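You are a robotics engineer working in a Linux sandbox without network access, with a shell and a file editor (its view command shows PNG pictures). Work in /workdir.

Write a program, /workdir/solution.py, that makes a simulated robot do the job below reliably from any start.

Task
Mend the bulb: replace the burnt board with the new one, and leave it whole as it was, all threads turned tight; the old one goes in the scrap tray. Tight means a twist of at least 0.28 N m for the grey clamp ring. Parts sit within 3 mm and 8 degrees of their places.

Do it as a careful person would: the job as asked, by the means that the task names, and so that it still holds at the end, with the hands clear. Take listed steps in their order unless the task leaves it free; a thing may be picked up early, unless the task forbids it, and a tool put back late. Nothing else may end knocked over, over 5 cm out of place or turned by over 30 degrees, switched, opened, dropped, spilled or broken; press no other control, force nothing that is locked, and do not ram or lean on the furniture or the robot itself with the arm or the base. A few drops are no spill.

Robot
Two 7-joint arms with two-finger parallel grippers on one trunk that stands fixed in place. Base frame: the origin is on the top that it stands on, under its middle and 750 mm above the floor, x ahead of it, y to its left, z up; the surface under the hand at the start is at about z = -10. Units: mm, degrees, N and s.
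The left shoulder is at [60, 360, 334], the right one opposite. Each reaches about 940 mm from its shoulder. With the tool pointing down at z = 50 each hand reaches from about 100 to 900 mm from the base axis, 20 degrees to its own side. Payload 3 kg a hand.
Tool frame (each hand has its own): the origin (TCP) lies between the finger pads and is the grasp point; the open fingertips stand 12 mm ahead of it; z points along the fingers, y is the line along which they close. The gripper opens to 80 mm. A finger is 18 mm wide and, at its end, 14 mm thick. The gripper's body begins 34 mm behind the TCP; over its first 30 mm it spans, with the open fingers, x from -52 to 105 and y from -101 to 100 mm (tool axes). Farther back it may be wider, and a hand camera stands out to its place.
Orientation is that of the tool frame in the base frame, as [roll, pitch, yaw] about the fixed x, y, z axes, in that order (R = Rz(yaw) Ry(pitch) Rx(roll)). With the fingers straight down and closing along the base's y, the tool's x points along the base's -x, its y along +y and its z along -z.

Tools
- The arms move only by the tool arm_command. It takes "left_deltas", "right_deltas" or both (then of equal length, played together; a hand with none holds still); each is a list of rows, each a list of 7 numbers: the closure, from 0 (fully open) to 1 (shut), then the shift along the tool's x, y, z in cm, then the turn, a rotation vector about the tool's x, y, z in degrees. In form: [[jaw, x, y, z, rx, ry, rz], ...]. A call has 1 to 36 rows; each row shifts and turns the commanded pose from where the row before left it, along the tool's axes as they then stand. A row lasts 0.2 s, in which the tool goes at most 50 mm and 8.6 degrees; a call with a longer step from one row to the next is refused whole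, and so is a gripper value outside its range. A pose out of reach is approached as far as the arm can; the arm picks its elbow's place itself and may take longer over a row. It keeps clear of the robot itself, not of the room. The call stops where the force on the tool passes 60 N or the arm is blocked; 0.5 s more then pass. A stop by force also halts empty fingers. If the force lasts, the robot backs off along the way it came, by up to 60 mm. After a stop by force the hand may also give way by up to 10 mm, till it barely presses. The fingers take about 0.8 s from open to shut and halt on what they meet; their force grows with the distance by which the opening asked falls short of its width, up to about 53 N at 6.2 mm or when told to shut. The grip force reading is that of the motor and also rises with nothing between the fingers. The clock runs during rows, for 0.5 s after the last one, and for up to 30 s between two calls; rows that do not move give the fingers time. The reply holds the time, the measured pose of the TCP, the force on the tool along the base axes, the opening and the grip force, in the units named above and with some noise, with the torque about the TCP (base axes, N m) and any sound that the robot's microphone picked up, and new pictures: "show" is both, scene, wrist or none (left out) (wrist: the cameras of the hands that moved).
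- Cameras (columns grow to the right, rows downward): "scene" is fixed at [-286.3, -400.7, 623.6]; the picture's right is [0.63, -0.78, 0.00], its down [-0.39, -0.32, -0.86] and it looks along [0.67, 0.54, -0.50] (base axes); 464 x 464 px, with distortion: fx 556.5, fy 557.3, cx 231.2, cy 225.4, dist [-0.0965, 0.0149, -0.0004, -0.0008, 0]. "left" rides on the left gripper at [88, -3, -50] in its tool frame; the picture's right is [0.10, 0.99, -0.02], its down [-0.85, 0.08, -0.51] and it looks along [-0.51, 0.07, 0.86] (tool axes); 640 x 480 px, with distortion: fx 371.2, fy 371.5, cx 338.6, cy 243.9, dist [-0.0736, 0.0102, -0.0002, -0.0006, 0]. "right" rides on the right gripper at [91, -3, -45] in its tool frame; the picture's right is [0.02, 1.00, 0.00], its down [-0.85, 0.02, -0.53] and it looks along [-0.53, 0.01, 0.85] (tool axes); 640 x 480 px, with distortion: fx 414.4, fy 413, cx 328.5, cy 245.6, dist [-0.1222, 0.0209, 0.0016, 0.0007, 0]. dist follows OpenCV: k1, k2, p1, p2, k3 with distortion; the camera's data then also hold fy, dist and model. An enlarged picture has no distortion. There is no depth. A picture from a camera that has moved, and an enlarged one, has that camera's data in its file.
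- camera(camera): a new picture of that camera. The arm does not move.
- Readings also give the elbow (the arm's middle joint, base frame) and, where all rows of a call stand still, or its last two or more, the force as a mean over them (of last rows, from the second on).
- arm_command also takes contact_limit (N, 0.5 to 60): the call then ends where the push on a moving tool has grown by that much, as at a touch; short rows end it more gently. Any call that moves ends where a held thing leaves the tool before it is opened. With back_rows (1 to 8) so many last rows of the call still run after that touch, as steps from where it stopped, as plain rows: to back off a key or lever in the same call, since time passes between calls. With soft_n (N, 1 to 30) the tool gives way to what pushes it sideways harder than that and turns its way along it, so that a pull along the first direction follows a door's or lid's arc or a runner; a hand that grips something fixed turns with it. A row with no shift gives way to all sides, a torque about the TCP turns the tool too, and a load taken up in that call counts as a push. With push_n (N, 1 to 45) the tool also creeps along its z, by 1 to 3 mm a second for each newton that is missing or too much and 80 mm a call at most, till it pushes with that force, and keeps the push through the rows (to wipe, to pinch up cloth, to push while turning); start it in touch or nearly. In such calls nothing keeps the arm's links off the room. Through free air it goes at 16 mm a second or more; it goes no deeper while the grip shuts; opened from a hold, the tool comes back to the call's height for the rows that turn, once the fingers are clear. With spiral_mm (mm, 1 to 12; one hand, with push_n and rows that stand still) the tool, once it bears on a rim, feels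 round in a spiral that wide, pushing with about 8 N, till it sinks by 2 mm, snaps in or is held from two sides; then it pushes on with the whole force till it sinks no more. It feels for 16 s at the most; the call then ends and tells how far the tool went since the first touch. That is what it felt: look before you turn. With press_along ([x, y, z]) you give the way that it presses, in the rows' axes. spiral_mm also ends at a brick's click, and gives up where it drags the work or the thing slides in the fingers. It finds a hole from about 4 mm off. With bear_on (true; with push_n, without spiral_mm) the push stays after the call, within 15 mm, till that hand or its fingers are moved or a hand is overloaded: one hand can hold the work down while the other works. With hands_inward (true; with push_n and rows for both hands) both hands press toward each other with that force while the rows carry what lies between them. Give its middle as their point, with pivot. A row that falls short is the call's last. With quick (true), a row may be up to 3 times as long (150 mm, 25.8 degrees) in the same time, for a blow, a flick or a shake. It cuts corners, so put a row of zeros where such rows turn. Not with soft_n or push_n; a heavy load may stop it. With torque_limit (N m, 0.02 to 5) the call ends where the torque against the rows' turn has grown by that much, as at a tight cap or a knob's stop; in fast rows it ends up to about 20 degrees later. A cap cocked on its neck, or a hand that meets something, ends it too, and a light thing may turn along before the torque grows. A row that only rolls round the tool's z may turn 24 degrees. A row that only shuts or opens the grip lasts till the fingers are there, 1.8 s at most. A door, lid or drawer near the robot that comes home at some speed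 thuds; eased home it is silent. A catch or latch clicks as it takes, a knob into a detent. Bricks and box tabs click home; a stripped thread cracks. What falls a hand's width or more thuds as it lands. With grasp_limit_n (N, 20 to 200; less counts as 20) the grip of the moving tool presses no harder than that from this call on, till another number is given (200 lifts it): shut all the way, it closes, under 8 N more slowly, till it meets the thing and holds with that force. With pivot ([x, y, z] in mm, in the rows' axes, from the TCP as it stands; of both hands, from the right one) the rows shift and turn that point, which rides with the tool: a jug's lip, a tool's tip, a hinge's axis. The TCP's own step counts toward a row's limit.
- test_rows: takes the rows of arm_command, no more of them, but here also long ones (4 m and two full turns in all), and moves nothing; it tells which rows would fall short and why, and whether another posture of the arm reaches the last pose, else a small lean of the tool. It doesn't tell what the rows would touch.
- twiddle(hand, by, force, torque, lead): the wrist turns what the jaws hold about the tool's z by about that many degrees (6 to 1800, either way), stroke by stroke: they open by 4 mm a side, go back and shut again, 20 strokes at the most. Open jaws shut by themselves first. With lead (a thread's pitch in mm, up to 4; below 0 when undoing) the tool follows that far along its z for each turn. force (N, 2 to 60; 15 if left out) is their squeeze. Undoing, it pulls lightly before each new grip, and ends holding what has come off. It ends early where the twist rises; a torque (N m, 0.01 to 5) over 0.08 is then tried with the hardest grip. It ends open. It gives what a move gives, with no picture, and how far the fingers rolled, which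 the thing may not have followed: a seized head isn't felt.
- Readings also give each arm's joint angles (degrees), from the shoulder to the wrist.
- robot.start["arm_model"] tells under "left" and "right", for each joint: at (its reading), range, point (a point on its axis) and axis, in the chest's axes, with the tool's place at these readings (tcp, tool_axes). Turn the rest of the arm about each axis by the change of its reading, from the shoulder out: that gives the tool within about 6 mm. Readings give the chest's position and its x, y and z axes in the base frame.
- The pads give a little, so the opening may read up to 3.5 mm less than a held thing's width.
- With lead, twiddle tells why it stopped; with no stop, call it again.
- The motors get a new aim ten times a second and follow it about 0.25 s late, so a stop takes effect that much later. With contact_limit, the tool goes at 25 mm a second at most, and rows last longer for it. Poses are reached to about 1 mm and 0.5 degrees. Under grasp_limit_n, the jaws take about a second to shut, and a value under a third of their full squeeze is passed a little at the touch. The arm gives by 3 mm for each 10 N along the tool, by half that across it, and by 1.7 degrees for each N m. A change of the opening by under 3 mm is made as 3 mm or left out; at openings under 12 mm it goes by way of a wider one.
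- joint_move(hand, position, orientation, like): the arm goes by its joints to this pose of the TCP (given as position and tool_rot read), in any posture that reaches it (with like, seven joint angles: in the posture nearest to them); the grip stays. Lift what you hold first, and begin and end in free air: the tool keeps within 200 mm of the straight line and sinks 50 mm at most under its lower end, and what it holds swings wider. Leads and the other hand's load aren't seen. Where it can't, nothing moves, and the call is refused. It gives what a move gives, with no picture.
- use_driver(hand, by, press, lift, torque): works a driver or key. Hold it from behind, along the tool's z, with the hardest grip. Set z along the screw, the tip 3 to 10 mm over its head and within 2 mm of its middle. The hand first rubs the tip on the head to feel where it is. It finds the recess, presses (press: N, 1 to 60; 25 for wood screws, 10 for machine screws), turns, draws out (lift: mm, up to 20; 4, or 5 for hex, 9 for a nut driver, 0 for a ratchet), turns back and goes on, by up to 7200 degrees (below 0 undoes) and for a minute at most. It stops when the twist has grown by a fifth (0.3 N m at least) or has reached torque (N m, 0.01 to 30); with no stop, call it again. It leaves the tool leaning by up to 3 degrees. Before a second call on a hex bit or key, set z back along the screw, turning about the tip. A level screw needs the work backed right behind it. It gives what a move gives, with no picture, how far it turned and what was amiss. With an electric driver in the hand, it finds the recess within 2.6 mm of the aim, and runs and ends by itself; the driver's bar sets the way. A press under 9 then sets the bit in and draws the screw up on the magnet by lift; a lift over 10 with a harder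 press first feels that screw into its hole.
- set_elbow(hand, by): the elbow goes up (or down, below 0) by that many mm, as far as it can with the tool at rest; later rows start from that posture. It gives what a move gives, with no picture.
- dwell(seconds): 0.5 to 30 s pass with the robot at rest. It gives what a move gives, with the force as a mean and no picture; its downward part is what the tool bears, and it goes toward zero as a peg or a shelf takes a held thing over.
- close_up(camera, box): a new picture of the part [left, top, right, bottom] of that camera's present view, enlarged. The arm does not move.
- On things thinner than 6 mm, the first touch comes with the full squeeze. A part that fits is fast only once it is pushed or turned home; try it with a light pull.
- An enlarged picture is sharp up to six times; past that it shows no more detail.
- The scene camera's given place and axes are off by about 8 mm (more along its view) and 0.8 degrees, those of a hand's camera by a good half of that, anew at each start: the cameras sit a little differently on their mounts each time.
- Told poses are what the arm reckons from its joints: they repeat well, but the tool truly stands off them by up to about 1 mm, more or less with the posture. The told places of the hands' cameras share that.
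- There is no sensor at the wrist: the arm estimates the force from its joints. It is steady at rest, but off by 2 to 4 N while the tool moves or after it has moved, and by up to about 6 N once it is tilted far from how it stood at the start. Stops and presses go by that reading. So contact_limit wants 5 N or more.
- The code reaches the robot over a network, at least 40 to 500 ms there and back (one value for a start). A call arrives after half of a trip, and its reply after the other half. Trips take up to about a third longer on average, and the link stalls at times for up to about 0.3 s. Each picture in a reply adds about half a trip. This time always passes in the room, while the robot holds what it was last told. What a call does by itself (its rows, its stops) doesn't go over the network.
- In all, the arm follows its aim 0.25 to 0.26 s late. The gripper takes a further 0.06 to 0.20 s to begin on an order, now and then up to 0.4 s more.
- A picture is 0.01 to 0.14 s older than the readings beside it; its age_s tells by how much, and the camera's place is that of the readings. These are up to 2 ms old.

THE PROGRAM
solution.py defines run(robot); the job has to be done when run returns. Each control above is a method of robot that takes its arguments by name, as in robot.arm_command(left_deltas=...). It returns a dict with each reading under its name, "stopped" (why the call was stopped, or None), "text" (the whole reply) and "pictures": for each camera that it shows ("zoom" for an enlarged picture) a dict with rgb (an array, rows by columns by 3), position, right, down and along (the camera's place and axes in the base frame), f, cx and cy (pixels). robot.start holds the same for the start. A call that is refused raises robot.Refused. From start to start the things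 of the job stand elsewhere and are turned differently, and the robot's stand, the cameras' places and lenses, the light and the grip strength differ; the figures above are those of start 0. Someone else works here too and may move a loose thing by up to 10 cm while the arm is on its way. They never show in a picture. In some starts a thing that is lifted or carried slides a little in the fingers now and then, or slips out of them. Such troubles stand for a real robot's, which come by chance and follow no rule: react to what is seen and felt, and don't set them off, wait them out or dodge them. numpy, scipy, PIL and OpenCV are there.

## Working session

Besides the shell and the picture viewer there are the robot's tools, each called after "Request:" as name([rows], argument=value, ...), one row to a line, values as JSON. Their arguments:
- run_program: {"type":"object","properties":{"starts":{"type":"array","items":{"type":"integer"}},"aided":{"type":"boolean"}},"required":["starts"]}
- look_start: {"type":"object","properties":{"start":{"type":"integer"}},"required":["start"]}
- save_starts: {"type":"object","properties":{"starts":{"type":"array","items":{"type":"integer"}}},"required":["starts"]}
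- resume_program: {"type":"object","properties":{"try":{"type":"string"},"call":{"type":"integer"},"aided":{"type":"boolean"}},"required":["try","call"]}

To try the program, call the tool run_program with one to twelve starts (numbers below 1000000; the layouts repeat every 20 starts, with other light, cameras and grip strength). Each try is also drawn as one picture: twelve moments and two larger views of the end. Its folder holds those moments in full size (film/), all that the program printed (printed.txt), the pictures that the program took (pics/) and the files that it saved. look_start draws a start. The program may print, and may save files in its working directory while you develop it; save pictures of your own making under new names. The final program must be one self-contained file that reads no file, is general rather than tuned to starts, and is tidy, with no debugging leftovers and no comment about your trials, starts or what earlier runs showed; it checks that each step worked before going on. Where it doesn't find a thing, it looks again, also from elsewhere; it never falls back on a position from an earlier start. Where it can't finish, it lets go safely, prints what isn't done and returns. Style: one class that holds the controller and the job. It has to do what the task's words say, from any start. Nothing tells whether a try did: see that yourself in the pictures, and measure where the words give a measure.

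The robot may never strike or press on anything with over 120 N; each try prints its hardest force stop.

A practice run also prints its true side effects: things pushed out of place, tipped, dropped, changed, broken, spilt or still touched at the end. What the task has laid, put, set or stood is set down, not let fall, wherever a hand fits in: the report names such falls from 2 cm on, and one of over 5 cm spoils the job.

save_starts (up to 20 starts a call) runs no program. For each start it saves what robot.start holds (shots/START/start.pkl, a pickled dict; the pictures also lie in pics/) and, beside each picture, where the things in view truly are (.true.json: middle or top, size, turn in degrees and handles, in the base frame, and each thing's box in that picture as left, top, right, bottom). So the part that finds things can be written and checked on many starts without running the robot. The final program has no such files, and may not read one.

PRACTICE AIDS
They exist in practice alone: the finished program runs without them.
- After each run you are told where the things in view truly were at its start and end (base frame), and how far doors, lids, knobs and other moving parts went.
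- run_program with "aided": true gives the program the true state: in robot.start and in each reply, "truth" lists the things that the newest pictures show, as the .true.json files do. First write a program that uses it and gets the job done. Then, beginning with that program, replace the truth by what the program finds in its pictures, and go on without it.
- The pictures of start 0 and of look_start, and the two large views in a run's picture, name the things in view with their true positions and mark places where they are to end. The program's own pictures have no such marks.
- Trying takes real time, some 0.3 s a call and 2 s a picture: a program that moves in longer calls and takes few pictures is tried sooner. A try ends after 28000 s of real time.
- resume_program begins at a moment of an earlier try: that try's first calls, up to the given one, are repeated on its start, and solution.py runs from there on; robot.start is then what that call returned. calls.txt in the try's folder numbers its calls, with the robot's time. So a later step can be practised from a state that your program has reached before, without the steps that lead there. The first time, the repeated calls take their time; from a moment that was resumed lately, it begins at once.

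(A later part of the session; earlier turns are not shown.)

```bash
cd /workdir; ls runs | tail -20; cat runs/037_start71/log.txt | cut -c1-220 | tail -120
```

```text
036_start1198
036_start61
036_start62
036_start63
036_start64
036_start65
036_start66
036_start67
037_start1054
037_start1077
037_start1113
037_start1132
037_start66
037_start67
037_start68
037_start69
037_start70
037_start71
037_start72
037_start78
   #354 test right hand would fall short: row 1, 2, 3, 4, 5 (row 1: joint 6, 7 at its end (1 is at the shoulder); short by 10.0 mm and 19.0 degrees; another posture of the arm reaches the last pose)
   #356 t559.1 n9 [300.6, -120.4, 56.3] [-179.9, 0.0, -60.3] F [-1.2, 1.4, 0.9] Mz 0.16 w 10.6 63.2 q [67, 26, -30, 136, -146, -24, 69]
   #357 t560.6 n4 [300.4, -121.1, 44.9] [-179.9, 0.0, -60.4] F [-1.1, 1.1, 0.1] Mz 0.33 w 10.6 62.9 q [65, 27, -28, 135, -145, -22, 67] contact14
   #358 set_elbow 48.791017193793664 [184.0, -184.0, 579.9] -> [184.0, -184.0, 579.9] [300.3, -121.1, 45.0] 10.6 62.8 q [65, 27, -28, 135, -145, -22, 67] 1.0 None
APPROACH park [ 300.3 -120.4   14.3  120.    -0.1    0. ] 881/8109 clear 57 slack 33
   #359 t562.7 n2 [300.4, -121.1, 45.0] [-179.9, 0.0, -59.9] F [-1.5, 0.9, 0.3] Mz 0.33 w 10.6 62.6 q [65, 27, -28, 135, -145, -22, 67]
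   #360 t564.4 n5 [300.3, -120.6, 26.5] [-179.9, 0.0, -59.9] F [-1.5, 0.8, 0.0] Mz 0.35 w 10.6 63.2 q [61, 30, -24, 135, -143, -20, 64] contact9
   #361 t567.3 n16 [300.5, -120.4, 14.4] [180.0, 0.0, -59.9] F [-1.7, 1.5, 0.2] Mz 0.15 w 10.6 63.2 q [59, 31, -22, 135, -141, -19, 62] contact6 stopped in row 11 (right hand): the force on the tool changed by as much as
LOWER 0.2
   #362 t568.5 n1 [300.5, -120.4, 14.4] [180.0, 0.0, -59.9] F [-1.7, 1.5, -0.2] Mz 0.14 w 30.5 0.1 q [59, 31, -22, 135, -141, -19, 62] grasp_l200
   #363 t570.0 n4 [300.3, -120.9, 46.6] [180.0, 0.0, -59.9] F [-1.3, 0.5, -1.7] Mz -0.09 w 30.5 0.0 q [66, 27, -29, 136, -144, -23, 66]
CONFIRM 54 new board [ 299.9 -119.9   -6.7] ax[-0.   0.1 57.3] yaw14.1 was [ 300.2 -120.    -7. ] sup 0.88 TRUE [300.0, -120.0] [-7.0, 13.0] tilt0 yaw-166.0
   #365 t571.5 n1 [300.4, -120.9, 46.4] [180.0, 0.0, -59.9] F [-1.4, 0.5, -1.7] Mz -0.08 w 46.5 0.0 q [66, 27, -29, 136, -144, -23, 66] grasp_l200
   #366 t573.6 n6 [300.2, -121.0, 91.5] [180.0, 0.0, -59.9] F [-0.1, -0.3, -0.6] Mz -0.04 w 46.5 0.2 q [75, 22, -37, 136, -150, -28, 73]
   #367 t574.7 n1 [300.2, -121.0, 91.3] [180.0, 0.0, -59.9] F [-0.1, -0.3, -0.6] Mz -0.04 w 33.6 0.0 q [75, 22, -37, 136, -150, -28, 73] grasp_l200
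   #368 set_elbow 50.404375698219724 [155.0, -197.9, 601.1] -> [155.0, -197.9, 601.1] [300.2, -120.9, 91.4] 33.6 0.1 q [75, 22, -37, 136, -150, -28, 73] 1.0 None
   #369 test right hand would fall short: row 4, 5 (row 4: joint 6, 7 at its end (1 is at the shoulder); short by 3.0 mm and 8.0 degrees; another posture of the arm reaches the last pose)
SEARCH [ 300.3 -120.4   91.7  120.    -0.1    0. ] [ 312.1 -114.3  110.1   60.     0.     0. ] 15 2 0.0s
   #370 test right hand would fall short: row 2, 3 (row 2: joint 6, 7 at its end (1 is at the shoulder); short by 4.0 mm and 8.0 degrees; another posture of the arm reaches the last pose)
SEARCH [ 300.3 -120.4   91.7  120.    -0.1    0. ] [ 312.1 -114.3  110.1   60.     0.     0. ] 6 2 0.0s
   #371 test right hand would fall short: row 2, 3 (row 2: joint 6, 7 at its end (1 is at the shoulder); short by 4.0 mm and 8.0 degrees; another posture of the arm reaches the last pose)
   #373 t579.0 n9 [292.2, -108.9, 110.0] [-179.9, 0.0, -19.7] F [-1.6, -0.1, -1.1] Mz 0.04 w 33.6 0.0 q [76, 19, -35, 135, -157, -30, 42]
   #374 set_elbow 47.35867245950624 [145.1, -206.0, 608.9] -> [145.1, -206.0, 608.9] [292.2, -108.9, 110.0] 33.6 0.1 q [76, 19, -35, 135, -157, -30, 42] 1.0 None
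APPROACH look_around [ 292.3 -108.8  110.1  160.     0.     0. ] 143/400 clear 43 slack 36
CONFIRM 56 new board [ 299.5 -120.4   -6.6] ax[ 0.1  0.  57.3] yaw14.2 was [ 299.9 -119.9   -6.7] sup 0.88 TRUE [300.0, -120.0] [-7.0, 13.0] tilt0 yaw-166.0
   #377 t582.0 n1 [292.2, -108.9, 110.0] [-179.9, 0.0, -19.8] F [-1.7, 0.0, -1.2] Mz 0.05 w 25.5 0.0 q [76, 19, -35, 135, -157, -30, 42] grasp_l200
   #378 set_elbow 47.355620285210534 [145.1, -206.0, 608.9] -> [145.1, -206.0, 608.9] [292.2, -108.9, 110.0] 25.5 0.0 q [76, 19, -35, 135, -157, -30, 42] 1.0 None
   #380 t585.4 n7 [299.4, -120.3, 109.8] [-179.9, 0.1, -60.0] F [-1.9, 0.4, -1.4] Mz 0.03 w 25.5 0.0 q [84, 21, -47, 137, -148, -31, 71]
   #381 t589.1 n15 [299.7, -120.9, 44.3] [-179.9, 0.1, -59.9] F [-0.6, 0.3, -0.6] Mz 0.27 w 25.5 0.1 q [70, 28, -34, 137, -136, -23, 58] contact14
   #382 set_elbow 50.789830847848066 [175.0, -176.0, 578.1] -> [175.0, -176.0, 578.1] [299.7, -120.9, 44.4] 25.5 0.1 q [70, 28, -34, 137, -136, -23, 58] 1.0 None
APPROACH pick_up [ 299.5 -120.4   14.2  120.     0.     0. ] 320/931 clear 57 slack 33
CONFIRM 57 new board [ 299.7 -119.8   -6.7] ax[-0.  -0.1 57.3] yaw14.0 was [ 299.5 -120.4   -6.6] sup 0.88 TRUE [300.0, -120.0] [-7.0, 13.0] tilt0 yaw-166.0
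   #384 t591.5 n2 [299.3, -120.0, 44.2] [-179.9, 0.1, -59.9] F [-0.4, 0.3, -0.5] Mz 0.23 w 25.5 0.1 q [70, 29, -34, 137, -136, -24, 58]
   #385 t593.8 n8 [299.8, -120.3, 14.5] [-179.9, 0.1, -59.9] F [-1.5, 0.5, 0.3] Mz 0.16 w 25.5 0.0 q [63, 32, -28, 137, -132, -20, 53] contact9
   #386 t594.9 n1 [299.8, -120.3, 14.6] [-179.9, 0.1, -59.9] F [-1.6, 0.6, 0.4] Mz 0.17 w 10.6 62.9 q [63, 32, -28, 137, -132, -20, 53] grasp_l200
   #387 t597.4 n9 [299.7, -120.2, 30.2] [-179.9, 0.1, -59.9] F [-0.8, 0.9, -1.7] Mz -0.1 w 10.6 63.2 q [67, 30, -32, 137, -134, -22, 55]
   #388 t598.9 n4 [299.5, -120.3, 56.3] [-180.0, -0.2, -59.9] F [-1.8, 0.3, -2.0] Mz -0.03 w 10.6 63.1 q [74, 28, -38, 137, -138, -25, 60]
   #389 set_elbow 53.72034124984657 [163.9, -175.1, 582.0] -> [163.9, -175.1, 582.0] [299.5, -120.3, 56.1] 10.6 63.1 q [74, 28, -38, 137, -138, -25, 60] 1.0 None
   #390 test right hand would fall short: row 3, 4, 5, 6, 7, 8 (row 3: joint 5, 6 at its end (1 is at the shoulder); short by 34.0 mm and 16.0 degrees; another posture of the arm reaches the last pose)
SEARCH [ 299.7 -119.8   56.2  120.     0.     0. ] [291.6  77.6 124.2  19.3  -0.    0. ] 15 3 0.0s
   #391 test right hand would fall short: row 1, 2, 3, 4, 5, 6, 7 (row 1: joint 6, 7 at its end (1 is at the shoulder); short by 23.0 mm and 7.0 degrees; another posture of the arm reaches the last pose)
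SEARCH [ 299.7 -119.8   56.2  120.     0.     0. ] [291.6  77.6 124.2  19.3  -0.    0. ] 6 2 0.0s
   #392 test right hand would fall short: row 2, 3, 4, 5, 6 (row 2: joint 6, 7 at its end (1 is at the shoulder); short by 62.0 mm and 29.0 degrees; another posture of the arm reaches the last pose)
   #393 test right hand would fall short: row 3, 4, 5, 6, 7 (row 3: joint 5, 6 at its end (1 is at the shoulder); short by 70.0 mm and 28.0 degrees; another posture of the arm reaches the last pose)
SEARCH [ 299.7 -119.8   56.2  120.     0.     0. ] [292.4  77.9 124.2 199.3  -0.    0. ] 15 3 0.0s
   #394 test right hand would fall short: row 1, 2, 3, 4, 5, 6, 7, 8 (row 1: joint 5, 6 at its end (1 is at the shoulder); short by 63.0 mm and 8.0 degrees; another posture of the arm reaches the last pose)
SEARCH [ 299.7 -119.8   56.2  120.     0.     0. ] [292.4  77.9 124.2 199.3  -0.    0. ] 6 2 0.0s
   #395 test right hand would fall short: row 1, 2, 3, 4, 5 (row 1: joint 5, 6 at its end (1 is at the shoulder); short by 8.0 mm and 3.0 degrees; another posture of the arm reaches the last pose)
APPROACH failed 2 of 3 fit_new_board
Mishap: the hand finds no free way
   #396 set_elbow 53.72034124984657 [163.9, -175.1, 582.0] -> [163.9, -175.1, 582.0] [299.5, -120.3, 56.1] 10.6 63.1 q [74, 28, -38, 137, -138, -25, 60] 2.7000000000000455 None
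   #398 t604.5 n5 [300.5, -80.8, 56.3] [179.7, -0.3, -89.8] F [-2.3, -0.2, 0.0] Mz 0.08 w 10.6 63.2 q [84, 34, -45, 132, -130, -32, 89]
   #399 t606.0 n4 [300.2, -80.8, 44.2] [179.7, -0.3, -89.7] F [-2.2, 0.0, 0.8] Mz 0.2 w 10.6 62.9 q [82, 35, -43, 132, -128, -30, 87] contact14
   #400 set_elbow 67.15204608562453 [148.0, -136.9, 555.9] -> [157.8, -146.0, 559.9] [300.1, -80.7, 44.4] 10.6 63.3 q [77, 33, -37, 131, -135, -28, 93] 1.1000000000000227 None
APPROACH park [300.  -80.4  14.3  90.   -0.    0. ] 924/8109 clear 56 slack 62
   #401 t608.2 n2 [300.1, -80.6, 44.3] [-179.8, -0.1, -90.2] F [-1.7, 0.5, -0.7] Mz 0.0 w 10.6 63.2 q [78, 33, -38, 131, -134, -28, 93]
   #402 t609.9 n5 [299.7, -80.4, 25.9] [-179.9, 0.3, -90.2] F [-1.6, -1.4, 0.0] Mz 0.15 w 10.6 62.9 q [74, 35, -34, 131, -131, -26, 90] contact9
   #403 t612.5 n16 [299.5, -80.6, 14.5] [-179.9, 0.3, -90.2] F [-1.1, 0.2, 0.6] Mz 0.18 w 10.6 63.3 q [72, 36, -32, 131, -130, -24, 88] contact6 stopped in row 10 (right hand): the force on the tool changed by as much as
LOWER 0.2
   #404 t613.6 n1 [299.5, -80.6, 14.4] [-179.9, 0.3, -90.2] F [-1.2, 0.2, 0.4] Mz 0.17 w 30.5 0.1 q [72, 36, -32, 131, -130, -24, 88] grasp_l200
   #405 t615.1 n4 [300.3, -80.6, 46.6] [180.0, 0.3, -90.2] F [-1.7, 0.0, -0.5] Mz -0.1 w 30.5 0.0 q [78, 33, -38, 131, -134, -28, 92]
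CONFIRM 58 new board [298.8 -80.8  -6.7] ax[ 0.1 -0.  57.3] yaw-16.2 was [299.5 -80.2  -7. ] sup 0.88 TRUE [300.0, -81.0] [-7.0, 13.0] tilt0 yaw164.0
   #407 t616.5 n1 [300.3, -80.6, 46.5] [-179.9, 0.3, -90.2] F [-1.7, 0.0, -0.4] Mz -0.1 w 46.5 0.0 q [78, 33, -38, 131, -134, -28, 92] grasp_l200
   #408 t618.5 n6 [299.8, -80.5, 91.4] [180.0, 0.3, -90.2] F [-1.4, 0.5, -1.2] Mz -0.06 w 46.5 0.1 q [83, 27, -42, 131, -143, -32, 102]
   #409 t619.6 n1 [299.8, -80.5, 91.4] [180.0, 0.3, -90.2] F [-1.4, 0.5, -1.2] Mz -0.07 w 33.6 0.0 q [83, 27, -42, 131, -143, -32, 102] grasp_l200
   #410 set_elbow 60.47977526678892 [139.1, -167.0, 585.8] -> [157.9, -184.0, 591.0] [299.9, -80.4, 91.4] 33.6 0.0 q [72, 24, -29, 129, -155, -30, 114] 1.2999999999999545 None
   #411 test right hand would fall short: row 3, 4 (row 3: joint 6, 7 at its end (1 is at the shoulder); short by 35.0 mm and 17.0 degrees; another posture of the arm reaches the last pose)
SEARCH [300.  -80.4  91.7  90.   -0.    0. ] [313.1 -45.2 103.7  80.   15.    0. ] 15 2 0.0s
   #412 test right hand would fall short: row 1, 2 (row 1: joint 6, 7 at its end (1 is at the shoulder); short by 35.0 mm and 16.0 degrees; another posture of the arm reaches the last pose)
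SEARCH [300.  -80.4  91.7  90.   -0.    0. ] [313.1 -45.2 103.7  80.   15.    0. ] 6 2 0.0s
   #413 test right hand would fall short: row 1, 2 (row 1: joint 6, 7 at its end (1 is at the shoulder); short by 35.0 mm and 16.0 degrees; another posture of the arm reaches the last pose)
   #415 t625.4 n15 [288.7, -73.3, 110.2] [-180.0, -0.1, 0.0] F [-1.7, 0.3, -0.4] Mz 0.02 w 33.6 0.1 q [76, 22, -31, 130, -158, -32, 29]
   #416 set_elbow 52.59035219686473 [144.0, -189.9, 599.9] -> [144.0, -189.9, 599.9] [288.7, -73.2, 110.3] 33.6 0.1 q [76, 22, -31, 130, -158, -32, 29] 1.0 None
APPROACH look_around [288.4 -73.  110.  180.    0.    0. ] 155/400 clear 62 slack 31
CONFIRM 60 new board [298.9 -81.4  -6.7] ax[ 0.  -0.  57.3] yaw-16.2 was [298.8 -80.8  -6.7] sup 0.88 TRUE [300.0, -81.0] [-7.0, 13.0] tilt0 yaw164.0
   #419 t628.3 n1 [288.6, -73.2, 110.2] [-180.0, -0.1, -0.1] F [-1.7, 0.3, -0.3] Mz 0.01 w 23.5 0.0 q [76, 22, -31, 130, -158, -32, 29] grasp_l200
   #420 set_elbow 52.626416089061536 [144.0, -189.9, 599.9] -> [144.0, -189.9, 599.9] [288.7, -73.2, 110.2] 23.5 0.1 q [76, 22, -31, 130, -158, -32, 29] 1.1000000000000227 None
   #422 t632.5 n11 [298.3, -81.9, 109.5] [-180.0, 0.2, -80.3] F [-1.9, 0.4, -1.5] Mz -0.02 w 23.5 0.1 q [76, 22, -33, 130, -156, -32, 105]
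   #423 t636.2 n15 [298.6, -81.5, 44.1] [-180.0, 0.2, -80.1] F [-1.5, 0.3, -1.1] Mz 0.29 w 23.5 0.1 q [74, 32, -33, 131, -139, -26, 87] contact14
   #424 set_elbow 58.4206833913438 [166.0, -154.9, 565.0] -> [181.1, -167.9, 568.9] [298.7, -81.6, 44.2] 23.5 0.1 q [65, 30, -22, 129, -152, -24, 100] 1.1999999999999318 None
APPROACH pick_up [298.9 -81.4  14.2 100.    0.    0. ] 377/931 clear 62 slack 61
CONFIRM 61 new board [299.4 -80.5  -6.5] ax[ 0.2 -0.  57.3] yaw-16.2 was [298.9 -81.4  -6.7] sup 0.88 TRUE [300.0, -81.0] [-7.0, 13.0] tilt0 yaw164.0
   #426 t638.9 n2 [299.4, -80.4, 44.3] [180.0, 0.2, -80.2] F [-2.1, 0.4, -1.1] Mz 0.16 w 23.5 0.2 q [65, 30, -22, 129, -151, -25, 100]
   #427 t641.0 n7 [299.5, -80.8, 14.0] [-180.0, 0.1, -80.1] F [-0.1, 1.9, 0.1] Mz 0.12 w 23.5 0.0 q [67, 35, -26, 129, -139, -23, 87] contact9
   #428 t642.3 n1 [299.5, -80.8, 14.1] [-180.0, 0.1, -80.1] F [0.0, 1.9, 0.2] Mz 0.12 w 10.4 63.2 q [67, 35, -26, 129, -139, -23, 87] grasp_l200
   #429 t644.8 n9 [299.3, -80.4, 30.0] [179.9, 0.1, -80.1] F [-0.3, -0.1, -1.4] Mz -0.05 w 10.4 62.8 q [70, 33, -29, 130, -140, -25, 88]
   #430 t646.3 n4 [299.3, -80.9, 55.7] [-180.0, 0.1, -80.1] F [-2.2, 0.5, -0.9] Mz -0.11 w 10.4 62.8 q [74, 30, -33, 130, -143, -28, 91]
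   #431 set_elbow 59.00397099135523 [162.0, -160.1, 571.1] -> [184.0, -178.1, 575.0] [299.8, -80.7, 56.1] 10.4 62.5 q [62, 28, -17, 128, -160, -25, 109] 1.400000000000091 None
   #432 test right hand would fall short: row 3, 4, 5, 6, 7 (row 3: joint 5, 6 at its end (1 is at the shoulder); short by 80.0 mm and 35.0 degrees; another posture of the arm reaches the last pose)
SEARCH [299.5 -80.5  56.4 100.    0.    0. ] [291.7  77.6 123.5  29.4  -0.    0. ] 15 3 0.0s
   #433 test right hand would fall short: row 1, 2, 3, 4, 5, 6, 7, 8 (row 1: joint 6, 7 at its end (1 is at the shoulder); short by 35.0 mm and 12.0 degrees; another posture of the arm reaches the last pose)
SEARCH [299.5 -80.5  56.4 100.    0.    0. ] [291.7  77.6 123.5  29.4  -0.    0. ] 6 3 0.0s
   #434 test right hand would fall short: row 1, 2, 3, 4, 5, 6, 7, 8 (row 1: joint 6, 7 at its end (1 is at the shoulder); short by 37.0 mm and 4.0 degrees; another posture of the arm reaches the last pose)
   #435 test right hand would fall short: row 3, 4, 5, 6, 7, 8 (row 3: joint 5, 6 at its end (1 is at the shoulder); short by 54.0 mm and 36.0 degrees; another posture of the arm reaches the last pose)
SEARCH [299.5 -80.5  56.4 100.    0.    0. ] [292.2  77.9 123.5 209.4  -0.    0. ] 15 3 0.0s
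   #436 test right hand would fall short: row 4, 5, 6, 7, 8 (row 4: joint 5, 6 at its end (1 is at the shoulder); short by 18.0 mm and 5.0 degrees; another posture of the arm reaches the last pose)
SEARCH [299.5 -80.5  56.4 100.    0.    0. ] [292.2  77.9 123.5 209.4  -0.    0. ] 6 3 0.1s
   #437 test right hand would fall short: row 1, 2, 3, 4, 5, 6, 7, 8, 9, 10, 11 (row 1: joint 6, 7 at its end (1 is at the shoulder); short by 45.0 mm and 14.0 degrees; another posture of the arm reaches the last 
APPROACH failed 2 of 3 fit_new_board
Mishap: the hand finds no free way
   #438 set_elbow 55.103970991355254 [184.0, -178.1, 575.0] -> [184.0, -178.1, 575.0] [299.5, -80.7, 56.0] 10.4 63.2 q [62, 28, -17, 128, -160, -25, 109] 2.699999999999932 None
   #439 test right hand would fall short: row 2, 3, 4, 5, 6, 7, 8 (row 2: joint 6, 7 at its end (1 is at the shoulder); short by 5.0 mm and 14.0 degrees; another posture of the arm reaches the last pose)
SEARCH [299.5 -80.5  56.4 100.    0.    0. ] [ 319.7 -120.    43.7    0.    -0.     0. ] 15 2 0.0s
   #440 test right hand would fall short: row 2, 3, 4, 5, 6 (row 2: joint 6, 7 at its end (1 is at the shoulder); short by 4.0 mm and 11.0 degrees; another posture of the arm reaches the last pose)
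SEARCH [299.5 -80.5  56.4 100.    0.    0. ] [ 319.7 -120.    43.7    0.    -0.     0. ] 6 2 0.0s
   #441 test right hand would fall short: row 2, 3, 4, 5, 6 (row 2: joint 6, 7 at its end (1 is at the shoulder); short by 4.0 mm and 11.0 degrees; another posture of the arm reaches the last pose)
   #443 t653.6 n8 [340.2, -100.3, 56.1] [179.8, 0.0, -30.3] F [-1.0, 1.4, -0.8] Mz -0.03 w 10.4 62.9 q [53, 29, -14, 125, -164, -27, 57]
   #444 t655.1 n4 [340.2, -100.0, 43.8] [179.9, 0.0, -30.3] F [-1.0, -1.0, -0.5] Mz 0.22 w 10.4 63.1 q [56, 31, -18, 125, -158, -26, 51] contact14
   #445 set_elbow 57.726730390817806 [210.9, -180.9, 562.0] -> [210.9, -180.9, 562.0] [340.3, -100.0, 43.9] 10.4 62.6 q [56, 31, -18, 125, -158, -26, 51] 1.0 None
APPROACH park [ 340.3 -100.2   13.7  150.    -0.     0. ] 1007/8109 clear 36 slack 53
   #446 t657.2 n2 [340.3, -100.0, 43.8] [179.9, 0.0, -29.8] F [-1.2, -1.0, -0.2] Mz 0.24 w 10.4 62.7 q [55, 31, -17, 125, -158, -26, 51]
   #447 t659.0 n5 [339.8, -100.3, 25.6] [179.9, 0.0, -29.8] F [-2.5, 0.8, 0.4] Mz 0.14 w 10.4 63.2 q [58, 34, -22, 125, -149, -25, 41] contact9
   #448 t661.8 n16 [340.4, -99.7, 13.9] [179.9, 0.0, -29.8] F [-1.3, 0.7, 0.9] Mz 0.13 w 10.4 62.5 q [57, 36, -21, 125, -148, -24, 40] contact6 stopped in row 10 (right hand): the force on the tool changed by as much as 
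LOWER 0.2
   #449 t662.9 n1 [340.4, -99.7, 13.9] [179.9, 0.0, -29.8] F [-1.3, 0.7, 0.5] Mz 0.12 w 30.2 0.2 q [57, 36, -21, 125, -148, -24, 40] grasp_l200
   #450 t664.4 n4 [339.6, -100.3, 46.1] [179.9, 0.0, -29.9] F [-2.4, 0.0, -0.4] Mz -0.03 w 30.2 0.1 q [62, 32, -26, 126, -148, -27, 40]
CONFIRM 62 new board [339.5 -99.7  -6.6] ax[ 0.1 -0.  57.3] yaw33.9 was [340.2 -99.5  -7. ] sup 0.88 TRUE [340.0, -100.0] [-7.0, 13.0] tilt0 yaw-146.0
   #452 t665.9 n1 [339.6, -100.2, 45.9] [179.9, 0.0, -29.8] F [-2.4, 0.2, -0.4] Mz -0.02 w 46.2 0.0 q [62, 32, -26, 126, -148, -27, 41] grasp_l200
   #453 t667.8 n6 [340.0, -100.7, 90.7] [179.9, 0.0, -29.8] F [-1.1, 0.6, -1.4] Mz -0.11 w 46.2 0.1 q [68, 27, -32, 127, -152, -32, 45]
Not done: seat the new board; screw the clamp ring tight; snap the dome on; take the hand away
```

```bash
cd /workdir/dev; cat p0_head.py p3_move.py
```

```text
"""Mends the LED bulb: dome off, clamp ring off, burnt board into the scrap tray,
new board onto the pins, ring turned tight, dome snapped on.

Lengths are in mm and angles in degrees. A hand pose is [x, y, z, yaw, tilt, lean]; with all
three angles zero the fingers point down and the camera is on the robot's side. A part's place
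is a 4 x 4 frame at the middle of its foot, with z along its axis.
"""
import re
from contextlib import suppress
from itertools import combinations, product
from types import SimpleNamespace

import cv2
import numpy as np
from numpy.linalg import inv, norm
from scipy import ndimage
from scipy.optimize import least_squares
from scipy.spatial.transform import Rotation

# Round parts at nominal size, as tubes: inner radius, outer radius, foot, top, top edge radius.
DOME = [(26.3, 29, 0, 46.8, 10.8)]
HEAD = [(0, 29, -4.3, 46.8, 10.8)]
RING = [(21, 25.1, 0.5, 8.2, 0), (17, 25, 8.2, 16.8, 0)]
BOARD = [(0, 19.8, 0, 1.5, 0), (0, 5.8, 1.5, 21, 1), (0, 5, 20, 21, 0)]
BODY = [(0, 20, -45, 0, 0), (0, 29, -15, 0, 0), (0, 21, -15, 5.6, 0)]
FLANGE_HEIGHT = 82.3
SEAT_HEIGHT = 5.6
PIN_RADIUS = 10.5
LED_RADIUS = 14.8
THREAD_PITCH = 1.5
THREAD_LENGTH = 3.5
TIGHT_TORQUE = 0.28

# The grid of the obstacle map.
CELL = 5.0
MAP_CORNER = np.array([-40.0, -560.0])
MAP_CELLS = (148, 236)
MAP_LAYERS = 62

# Right-hand poses above everything on the bench, from which all of it is seen.
SURVEY = np.array([
    (350, -230, 350, 0, 34, 0), (250, -60, 340, -20, 10, 0), (340, 30, 350, 0, 34, 0),
    (250, 150, 340, 10, 10, 0), (310, 220, 350, 10, 32, 0), (400, 250, 340, 70, 10, 0),
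    (410, 220, 340, 140, 5, 0), (390, 190, 340, 205, 0, 0), (410, 20, 340, 180, 5, 0),
    (410, -170, 340, 140, 0, 0), (330, -140, 340, 80, 0, 0)])
# The pose of the idle left hand, and the joint angles that turn its shoulder away from the work.
REST = np.array([300, 520, 620, 0, 0, 0])
REST_JOINTS = [25, -50, -26, 110, -22, 115, -2]
# The right shoulder, and the middle of the table's area that this arm reaches easily.
SHOULDER = np.array([60, -360, 334])
EASY_REACH = np.array([270, 0])
UP = np.array([0, 0, 1, 0, 0, 0])
YAW = np.array([0, 0, 0, 1, 0, 0])
YAWS = np.arange(-240, 241, 10)

# The gripper's body, its camera and the last link as spheres in the tool frame: x, y, z, radius.
HAND = np.array(
    [(x, y, -42, 8) for x in (-9, 9) for y in np.linspace(-94, 94, 11)]
    + [(0, y, z, 20) for y in (-82, -50, 50, 82) for z in (-62, -87)]
    + [(x, y, z, 4) for x, z in ((-48, -52), (-48, -86), (79, -54), (108, -54), (108, -86)) for y in (-9, 9)]
    + [(-38, 0, -68, 14), (94, 0, -70, 18), (58, 0, -90, 15), (0, -58, -130, 22)]
    + [(0, 0, z, 46) for z in (-135, -175, -215, -260)])
# The forearm as spheres: share of the way from the wrist to the elbow, shift to its left, radius.
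FOREARM = np.array([(0, 0, 58), (0, 75, 58), (0.2, 60, 60), (0.4, 30, 70), (0.6, 0, 75)])
LEAST_CLEARANCE = 7


def unit(vectors):
    return vectors / np.maximum(norm(vectors, axis=-1, keepdims=True), 1e-9)


def frame(position=(0, 0, 0), turn=(0, 0, 0)):
    """The frame at a position, turned by a rotation vector."""
    result = np.eye(4)
    result[:3, :3] = Rotation.from_rotvec(turn, degrees=True).as_matrix()
    result[:3, 3] = position
    return result


def transform(place, points):
    return np.asarray(points, float) @ place[:3, :3].T + place[:3, 3]


def circle(radius, height, angles):
    angles = np.radians(angles)
    return np.stack(np.broadcast_arrays(radius * np.cos(angles), radius * np.sin(angles), height), -1)


def wrap(angle, period=360):
    return (angle + period / 2) % period - period / 2


def hand_frame(poses):
    """The tool frames of one hand pose or of many."""
    poses = np.asarray(poses, float)
    angles = poses[..., [5, 4, 3]] * [1, -1, 1] + [180, 0, 180]
    result = np.tile(np.eye(4), poses.shape[:-1] + (1, 1))
    result[..., :3, :3] = Rotation.from_euler("xyz", angles, degrees=True).as_matrix()
    result[..., :3, 3] = poses[..., :3]
    return result


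def tip_drop(poses):
    """How far the lowest corner of the fingertips is below the TCP at these hand poses."""
    tilts = np.radians(poses[:, 4])
    return 12 * np.cos(tilts) + 10 * abs(np.sin(tilts))


def slant(place):
    """How far a part's axis is from upright."""
    return np.degrees(np.arccos(np.clip(place[2, 2], -1, 1)))


def heading(vector):
    return np.degrees(np.arctan2(vector[..., 1], vector[..., 0]))


def along(waypoints, step, turn):
    """Hand poses through the waypoints, at most a step and a turn apart, with a pause at each."""
    poses = [waypoints[0]]
    for start, end in zip(waypoints, waypoints[1:]):
        change = end - start
        count = int(np.ceil(max(norm(change[:3]) / step, abs(change[3:]).sum() / turn) - 1e-6))
        poses += [start + change * (i + 1) / count for i in range(count)] + [end] * (count > 0)
    return np.array(poses * (2 if len(poses) == 1 else 1), float)


def corner_distance(a, b):
    """Signed distance from a square corner, given the signed distances from its two faces."""
    return np.hypot(np.maximum(a, 0), np.maximum(b, 0)) + np.minimum(np.maximum(a, b), 0)


def block_distance(half_sides, top, points):
    """Signed distance of points, given in its frame, from a block that stands on the table."""
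    outline = corner_distance(*np.moveaxis(abs(points[..., :2]) - half_sides, -1, 0))
    return corner_distance(outline, points[..., 2] - top)


def tube_distance(tubes, points):
    """Signed distance of points, given in a part's frame, from that part."""
    r, z = np.hypot(points[..., 0], points[..., 1]), points[..., 2]
    nearest = np.inf
    for inner, outer, foot, top, edge in tubes:
        solid = np.maximum(corner_distance(r - outer + edge, z - top + edge) - edge, foot - z)
        if inner:
            solid = np.maximum(solid, np.minimum(inner - r, top - edge - z) if edge else inner - r)
        nearest = np.minimum(nearest, solid)
    return nearest


class BulbMender:
    """The controller and the job."""

    def __init__(self, robot):
        self.robot, self.reply = robot, robot.start
        self.mishaps = (RuntimeError, ValueError, cv2.error, robot.Refused)
        self.hand, self.aim, self.opening = "right", np.zeros(6), 80.0
        self.mount, self.camera = np.eye(4), None
        self.white = self.table_tone = self.wear = None
        self.table, self.size = -8.0, 1.0
        self.bulb = self.plate = self.seat = self.tray = self.tray_half = None
        self.empty = np.zeros(MAP_CELLS + (MAP_LAYERS,), bool)
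        self.solid = self.distances = None
        self.parts, self.dome, self.ring, self.old, self.new = [], None, None, None, None
        self.held = self.in_hand = self.held_width = None
        self.snapped = True
        self.retries, self.chance = 0, np.random.default_rng(0)

    def make_part(self, name, tubes, colour, least_likeness, grip_height, grip_width):
        """A loose part at this bulb's size. Its place is None while it is not known."""
        tubes = np.multiply(tubes, self.size)
        skin = []
        for inner, outer, foot, top, edge in tubes[:2]:
            for radius, height in ((outer, foot), (outer, (foot + top) / 2), (outer, top - edge), (outer - edge, top)):
                skin.append(circle(radius, height, np.arange(0, 360, 20)))
        return SimpleNamespace(
            name=name, colour=colour, least_likeness=least_likeness, tubes=tubes, skin=np.concatenate(skin),
            radius=tubes[:, 1].max(), height=tubes[:, 3].max(), middle=np.array([0, 0, tubes[:, 3].max() / 2]),
            grip_height=grip_height * self.size, grip_width=grip_width * self.size,
            place=None, last_seen=self.bulb[:3, 3], last_yaw=None)

    def own_room(self, points):
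        """How far points are from the robot's mast, its stands and its idle shoulder."""
        gaps = [tube_distance([(0, 60, -20, 60, 0)], points),
                tube_distance([(0, 78, -20, 150, 0), (0, 36, 0, 900, 0)], points + [45, 0, 0])]
        right, left = (points - SHOULDER * [1, side, 0] for side in (1, -1))
        for stand in (right, left):
            gaps += [tube_distance([(0, 88, -20, 150, 0), (0, 72, 0, 410, 0)], stand),
                     block_distance([100, 112], 2, stand)]
        housings = circle(np.array([-80, 50, 85]), [334, 270, 334], -90 - self.reply["left_joint angles"][0])
        gaps += [norm(left - housing, axis=-1) - 72 for housing in housings]
        return np.min(gaps, 0)

    def job_room(self, points, ignore):
        """How far points are from the bulb in its vice, the tray and the loose parts."""
        fixture, tray = transform(inv(self.plate), points), transform(inv(self.tray), points)
        gaps = [block_distance(np.multiply([66, 46], self.size), 15, fixture),
                block_distance(np.multiply([37, 31], self.size), 42, fixture),
                tube_distance(np.multiply(BODY, self.size), points - self.bulb[:3, 3]),
                np.maximum(block_distance(self.tray_half, 26, tray),
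                           np.minimum(-block_distance(self.tray_half - 5, 999, tray), tray[..., 2] - 4))]
        gaps += [tube_distance(part.tubes, transform(inv(part.place), points))
                 for part in self.parts if part.place is not None and part is not ignore]
        return np.min(gaps, 0)

    def room(self, points, ignore=None):
        """How far points are from the robot itself, the wall and everything on the table."""
        cells = np.moveaxis((points - [*MAP_CORNER, self.table + CELL]) / CELL, -1, 0)
        over = np.maximum(cells[2] - MAP_LAYERS + 1, 0) * CELL
        mapped = np.hypot(ndimage.map_coordinates(self.distances, cells, order=1, mode="nearest"), over) - 8
        return np.min([mapped, 585 - points[..., 0], self.own_room(points), self.job_room(points, ignore)], 0)

    # ------------------------------------------------------------------ planning

    def wrists(self, tools):
        """Where the wrist stands from the shoulder, in the arm's usual posture."""
        axis = tools[:, :3, 2]
        flange = tools[:, :3, 3] - 207 * axis - SHOULDER
        return flange - 88 * unit(flange - axis * (flange * axis).sum(1, keepdims=True))

    def slack(self, poses):
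        """How far hand poses are from the ends of the arm's reach and of the wrist's turn."""
        wrists = self.wrists(hand_frame(poses))
        turn = poses[:, 3] - heading(wrists)
        folded = np.hypot(norm(wrists[:, :2], axis=1), np.maximum(wrists[:, 2], 0))
        return np.min([folded - 218, 680 - norm(wrists, axis=1), turn + 90, 160 - turn], 0)

    @staticmethod
    def elbows(wrists):
        """Where the elbow stands from the shoulder when it is as high as it can be."""
        span = norm(wrists, axis=1, keepdims=True)
        foot = np.clip((span ** 2 + 327 ** 2 - 393 ** 2) / (2 * span), -326, 326)
        upward = unit([0, 0, 1] - wrists * wrists[:, 2:] / span ** 2)
        return unit(wrists) * foot + upward * np.sqrt(327 ** 2 - foot ** 2)

    def forearms(self, tools):
        """The middles of the forearm's spheres."""
        wrists = self.wrists(tools)
        axes = np.stack([self.elbows(wrists) - wrists, unit(np.cross(wrists, tools[:, :3, 2]))], 1)
        return SHOULDER + wrists[:, None] + FOREARM[:, :2] @ axes

    def clearance(self, poses, opening, ignore=None):
        """How freely the arm, the hand and what it holds stand at these poses."""
        tools, half = hand_frame(poses), opening / 2
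        fingers = [(x, side * (half + y), z, radius) for side in (-1, 1) for x, y, z, radius in (
            (-6, 4, 8, 4), (6, 4, 8, 4), (-6, 11, 8, 4), (6, 11, 8, 4), (0, 10, -6, 11), (0, 15, -23, 13))]
        load = []
        if self.held is not None and self.held is not ignore:
            load = [(*point, 2) for point in transform(self.in_hand, self.held.skin[::2])]
        spheres = np.array(fingers + load + list(HAND))
        points = np.einsum("nij,pj->npi", tools[:, :3, :3], spheres[:, :3]) + tools[:, None, :3, 3]
        points, radii = np.concatenate([points, self.forearms(tools)], 1), np.r_[spheres[:, 3], FOREARM[:, 2]]
        gaps = np.minimum(self.room(points, ignore) - radii, 2 * (points[..., 2] - radii - self.table))
        gaps[:, :len(fingers)] *= 3
        return gaps.min(1)

    def merits(self, poses, opening, ignore=None, lift=0):
        """How good poses are that are come down to from a lift above; minus infinity if they won't do.

        After several mishaps tighter poses will do, if there are no others.
        """
        both = np.concatenate([poses, poses + lift * UP])
        merit = np.full(len(both), -np.inf)
        slack = self.slack(both)
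        if (slack > 0).any():
            gaps = self.clearance(both[slack > 0], opening, ignore)
            lack = np.maximum(LEAST_CLEARANCE - gaps, 0)
            merit[slack > 0] = np.where(lack > 4 * max(self.retries - 1, 0), -np.inf, np.minimum(gaps, 28) - 10 * lack)
        return (merit + 0.3 * np.minimum(slack, 30)).reshape(2, -1).min(0)

    def allowed(self, waypoints):
        """Whether the robot says that the hand can go through these poses."""
        rows = self.rows(along([self.aim, *waypoints], 200, 40))
        try:
            return "fall short" not in self.robot.test_rows(**{f"{self.hand}_deltas": rows})["text"]
        except self.robot.Refused:
            return False

    def free_run(self, waypoints, ends, margin):
        """The pose up to which a way is free. Next to the ends of a move, less than the margin will do."""
        poses = np.r_[ends, along(waypoints, 8, 4)]
        gaps, slack = self.clearance(poses, self.width()), self.slack(poses)
        apart = norm((poses[:, None] - ends) * (1 - UP), axis=-1)
        needs = np.minimum((np.minimum(gaps[:2] - 1.5, 5) + 0.3 * apart).min(1), margin)
        free = (gaps > needs) & (slack > min(*slack[:2], 0) - 3)
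        return poses[2 + np.cumprod(free[3:]).sum()]

    def search_route(self, ends, margin):
        """A free way between two poses, grown at random from both until they meet; None if they don't."""
        weights, span = np.array([1, 1, 1, 2, 4, 4]), np.array([110, 110, 300, 90, 15, 0])
        trees = [[[end]] for end in ends]
        for number in range(400):
            target = self.chance.uniform(ends.min(0), ends.max(0)) + span * self.chance.uniform(UP - 1, 1) ** 3
            for tree in trees[::(-1) ** number]:
                way = tree[norm(([way[-1] for way in tree] - target) * weights, axis=1).argmin()]
                target = self.free_run([way[-1], target], ends, margin)
                tree.append(way + [target])
            if np.allclose(trees[0][-1][-1], trees[1][-1][-1]):
                route, rest = [ends[0]], trees[0][-1][1:] + trees[1][-1][::-1]
                while rest:
                    direct = [np.allclose(self.free_run([route[-1], pose], ends, margin), pose) for pose in rest]
                    farthest = max(np.flatnonzero(direct), default=0)
                    route, rest = route + [rest[farthest]], rest[farthest + 1:]
                return route
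        return None

    def routes(self, goal):
        """Free ways to a pose, each with the step to take it in: first up, across and down, then any."""
        ends = np.array([self.aim, goal])
        for rise in range(0, 330, 20):
            route = [self.aim, *ends + np.outer(ends[:, 2].max() + rise - ends[:, 2], UP), goal]
            if np.allclose(self.free_run(route, ends, 15), goal):
                yield route, 35
                break
        for margin in (15, LEAST_CLEARANCE - 1):
            route = self.search_route(ends, margin)
            if route is not None:
                yield route, 20

    def approach(self, poses, merits, lift=0):
        """Brings the hand to a lift above the best of the poses that it can get to; gives that pose.

        After a mishap chance has a say, so that the same choice is not made over and over.
        """
        merits = merits + self.chance.normal(0, max(self.retries - 1, 0), len(poses))
        self.raise_elbow()
        for _ in range(12):
            if not np.isfinite(merits).any():
                break
            pose = poses[merits.argmax()]
            merits[merits.argmax()] = -np.inf
            for route, step in self.routes(pose + lift * UP):
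                if self.allowed([*route, pose]):
                    self.follow(route, step)
                    return pose.copy()
            merits -= 12 * np.exp(-norm(poses - pose, axis=1) / 40)
        raise RuntimeError("the hand finds no free way")

    def follow(self, route, step):
        """Takes a route; where it ends by coming down among the things, the hand feels its way."""
        goal = route[-1]
        low = goal[2] < min(route[-2][2] - 1, self.table + 110)
        self.drive(*route[:len(route) - low], step=step)
        if low and self.feel_down(goal, 14, 5):
            self.drive(self.aim + 25 * UP, step=8)
            raise RuntimeError("the hand touched something that it had not seen")
        self.raise_elbow()
        self.aim = self.measured() - 0.6 * np.clip(self.measured() - self.aim, -1.2, 1.2)

    def travel(self, pose):
        self.approach(np.array([pose], float), [0])

    # ------------------------------------------------------------------ the arm

    def read(self, name):
        return np.array(self.reply[f"{self.hand}_{name}"], float)

    def width(self):
        return float(self.read("grip_width"))

    def measured(self):
        roll, pitch, yaw = self.read("tool_rot")
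        return np.r_[self.read("position"), self.aim[3:] + wrap([yaw - 180, -pitch, roll - 180] - self.aim[3:])]

    def rows(self, poses):
        """The rows that lead through these poses."""
        tools = hand_frame(poses)
        steps = inv(tools[:-1]) @ tools[1:]
        turns = Rotation.from_matrix(steps[:, :3, :3]).as_rotvec(degrees=True)
        return np.c_[np.full(len(steps), 1 - self.opening / 80), steps[:, :3, 3] / 10, turns].tolist()

    def drive(self, *waypoints, step=40, turn=8, **limits):
        """Moves the hand through the waypoints; tells whether a limit ended the move early."""
        poses = along([self.aim, *waypoints], step, turn)
        for first in range(0, len(poses) - 1, 35):
            stretch = poses[first:first + 36]
            self.reply = self.robot.arm_command(**{f"{self.hand}_deltas": self.rows(stretch)}, **limits)
            self.listen()
            stopped, short = self.reply["stopped"], "out of reach" in self.reply["text"]
            self.aim = self.measured() if stopped or short or "push_n" in limits else stretch[-1]
            self.check_grip()
            if short or stopped and not re.search("asked|two sides", stopped):
                raise RuntimeError(f"the arm did not get there: {stopped or 'out of reach'}")
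            if stopped:
                if "contact_limit" in limits:
                    line = along(stretch, 0.1, turn)
                    self.aim = line[norm(line - self.aim, axis=1).argmin()]
                return True
        return False

    def raise_elbow(self):
        """Puts the elbow back on top, where the plans take it to be, if it has wandered to one side."""
        top = SHOULDER + self.elbows(self.wrists(hand_frame([self.aim])))[0]
        astray = top - self.read("elbow")
        if norm(astray) > 75:
            with suppress(self.robot.Refused):
                self.reply = self.robot.set_elbow(hand=self.hand, by=float(max(astray[2], 10)))

    def listen(self):
        """Notes whether the dome's catch was last heard to take or to let go."""
        for word in re.findall(r"pop|snap", self.reply["text"].partition("heard")[2]):
            self.snapped = word == "snap"

    def check_grip(self):
        if self.held is not None and self.width() < 0.7 * self.held_width:
            part, self.held = self.held, None
            part.last_seen = self.aim[:3]
            raise RuntimeError(f"the {part.name} slipped out of the fingers")

    def set_jaws(self, opening, force=200):
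        self.opening = min(opening, 80.0)
        self.drive(grasp_limit_n=force)

    def feel_down(self, pose, force=7, step=4):
        """Goes slowly to a pose; tells whether the hand touched something on the way."""
        return self.drive(pose, step=step, contact_limit=force)

    def take_over(self, hand):
        """Goes on with this hand, lifted above everything on the bench."""
        self.hand, self.aim = hand, np.zeros(6)
        self.aim = self.measured()
        self.drive(self.aim + max(400 - self.aim[2], 0) * UP)

    # ------------------------------------------------------------------ looking

    def look(self):
        """A view from the hand's camera; what the hand holds is left out of it."""
        view = self.make_view(self.robot.camera(camera=self.hand)["pictures"][self.hand], self.measured(), self.width())
        self.camera = SimpleNamespace(on_tool=inv(view.tool) @ view.told, lens=view.lens, shape=view.free.shape)
        if self.held is not None:
            outline = self.project(view, transform(view.tool @ self.in_hand, 1.15 * self.held.skin))
            cv2.fillConvexPoly(view.free, cv2.convexHull(outline.astype(np.int32)), 0)
        return view

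    def look_closely(self, point, radius):
        """An enlarged view of what lies within a radius of a point."""
        local = transform(inv(hand_frame(self.measured()) @ self.camera.on_tool @ self.mount), point)
        whole = np.array(self.camera.shape[::-1])
        half = whole * np.clip(radius * self.camera.lens[0, 0] / local[2] / whole[1], 0.09, 0.5)
        middle = np.clip((self.camera.lens @ local)[:2] / local[2], half, whole - half)
        reply = self.robot.close_up(camera=self.hand, box=[int(edge) for edge in (*middle - half, *middle + half)])
        return self.make_view(reply["pictures"]["zoom"], self.measured(), self.width())

    def look_around(self, point, distance, count, radius=None):
        """Views of a point from several sides; enlarged ones if a radius is given."""
        options = np.array(list(product(YAWS[::2], (-15, 0, 15, 30), (1, 1.25, 1.6, 2.1))))
        poses = np.zeros((len(options), 6))
        poses[:, 3:5] = options[:, :2]
        cameras = hand_frame(poses) @ self.camera.on_tool
        sights = cameras[:, :3, :3] @ unit(np.array([0, -0.08, 1]))
        poses[:, :3] = point - cameras[:, :3, 3] - sights * distance * options[:, 2:]
        lines = point - sights[:, None] * np.linspace(45, distance * options[:, 2:], 25, axis=1)
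        merits = (self.merits(poses, self.width()) - 25 * options[:, 2] - 0.1 * abs(options[:, 1])
                  + 1.5 * np.clip(self.room(lines).min(1), -20, 15))
        views, apart = [], np.full(len(poses), 50.0)
        for _ in range(count):
            self.approach(poses, merits + apart - 0.04 * norm(poses - self.aim, axis=1))
            views.append(self.look() if radius is None else self.look_closely(point, radius))
            cosines = np.clip(sights @ unit(point - views[-1].told[:3, 3]), -1, 1)
            apart = np.minimum(apart, np.degrees(np.arccos(cosines)))
        return views

    def sweep(self, poses):
        """Views of the whole bench from high above it."""
        if self.distances is not None:
            self.travel(poses[0])
        views = []
        for pose in poses:
            if self.allowed([pose]):
                self.drive(pose)
                views.append(self.look())
        return views
```

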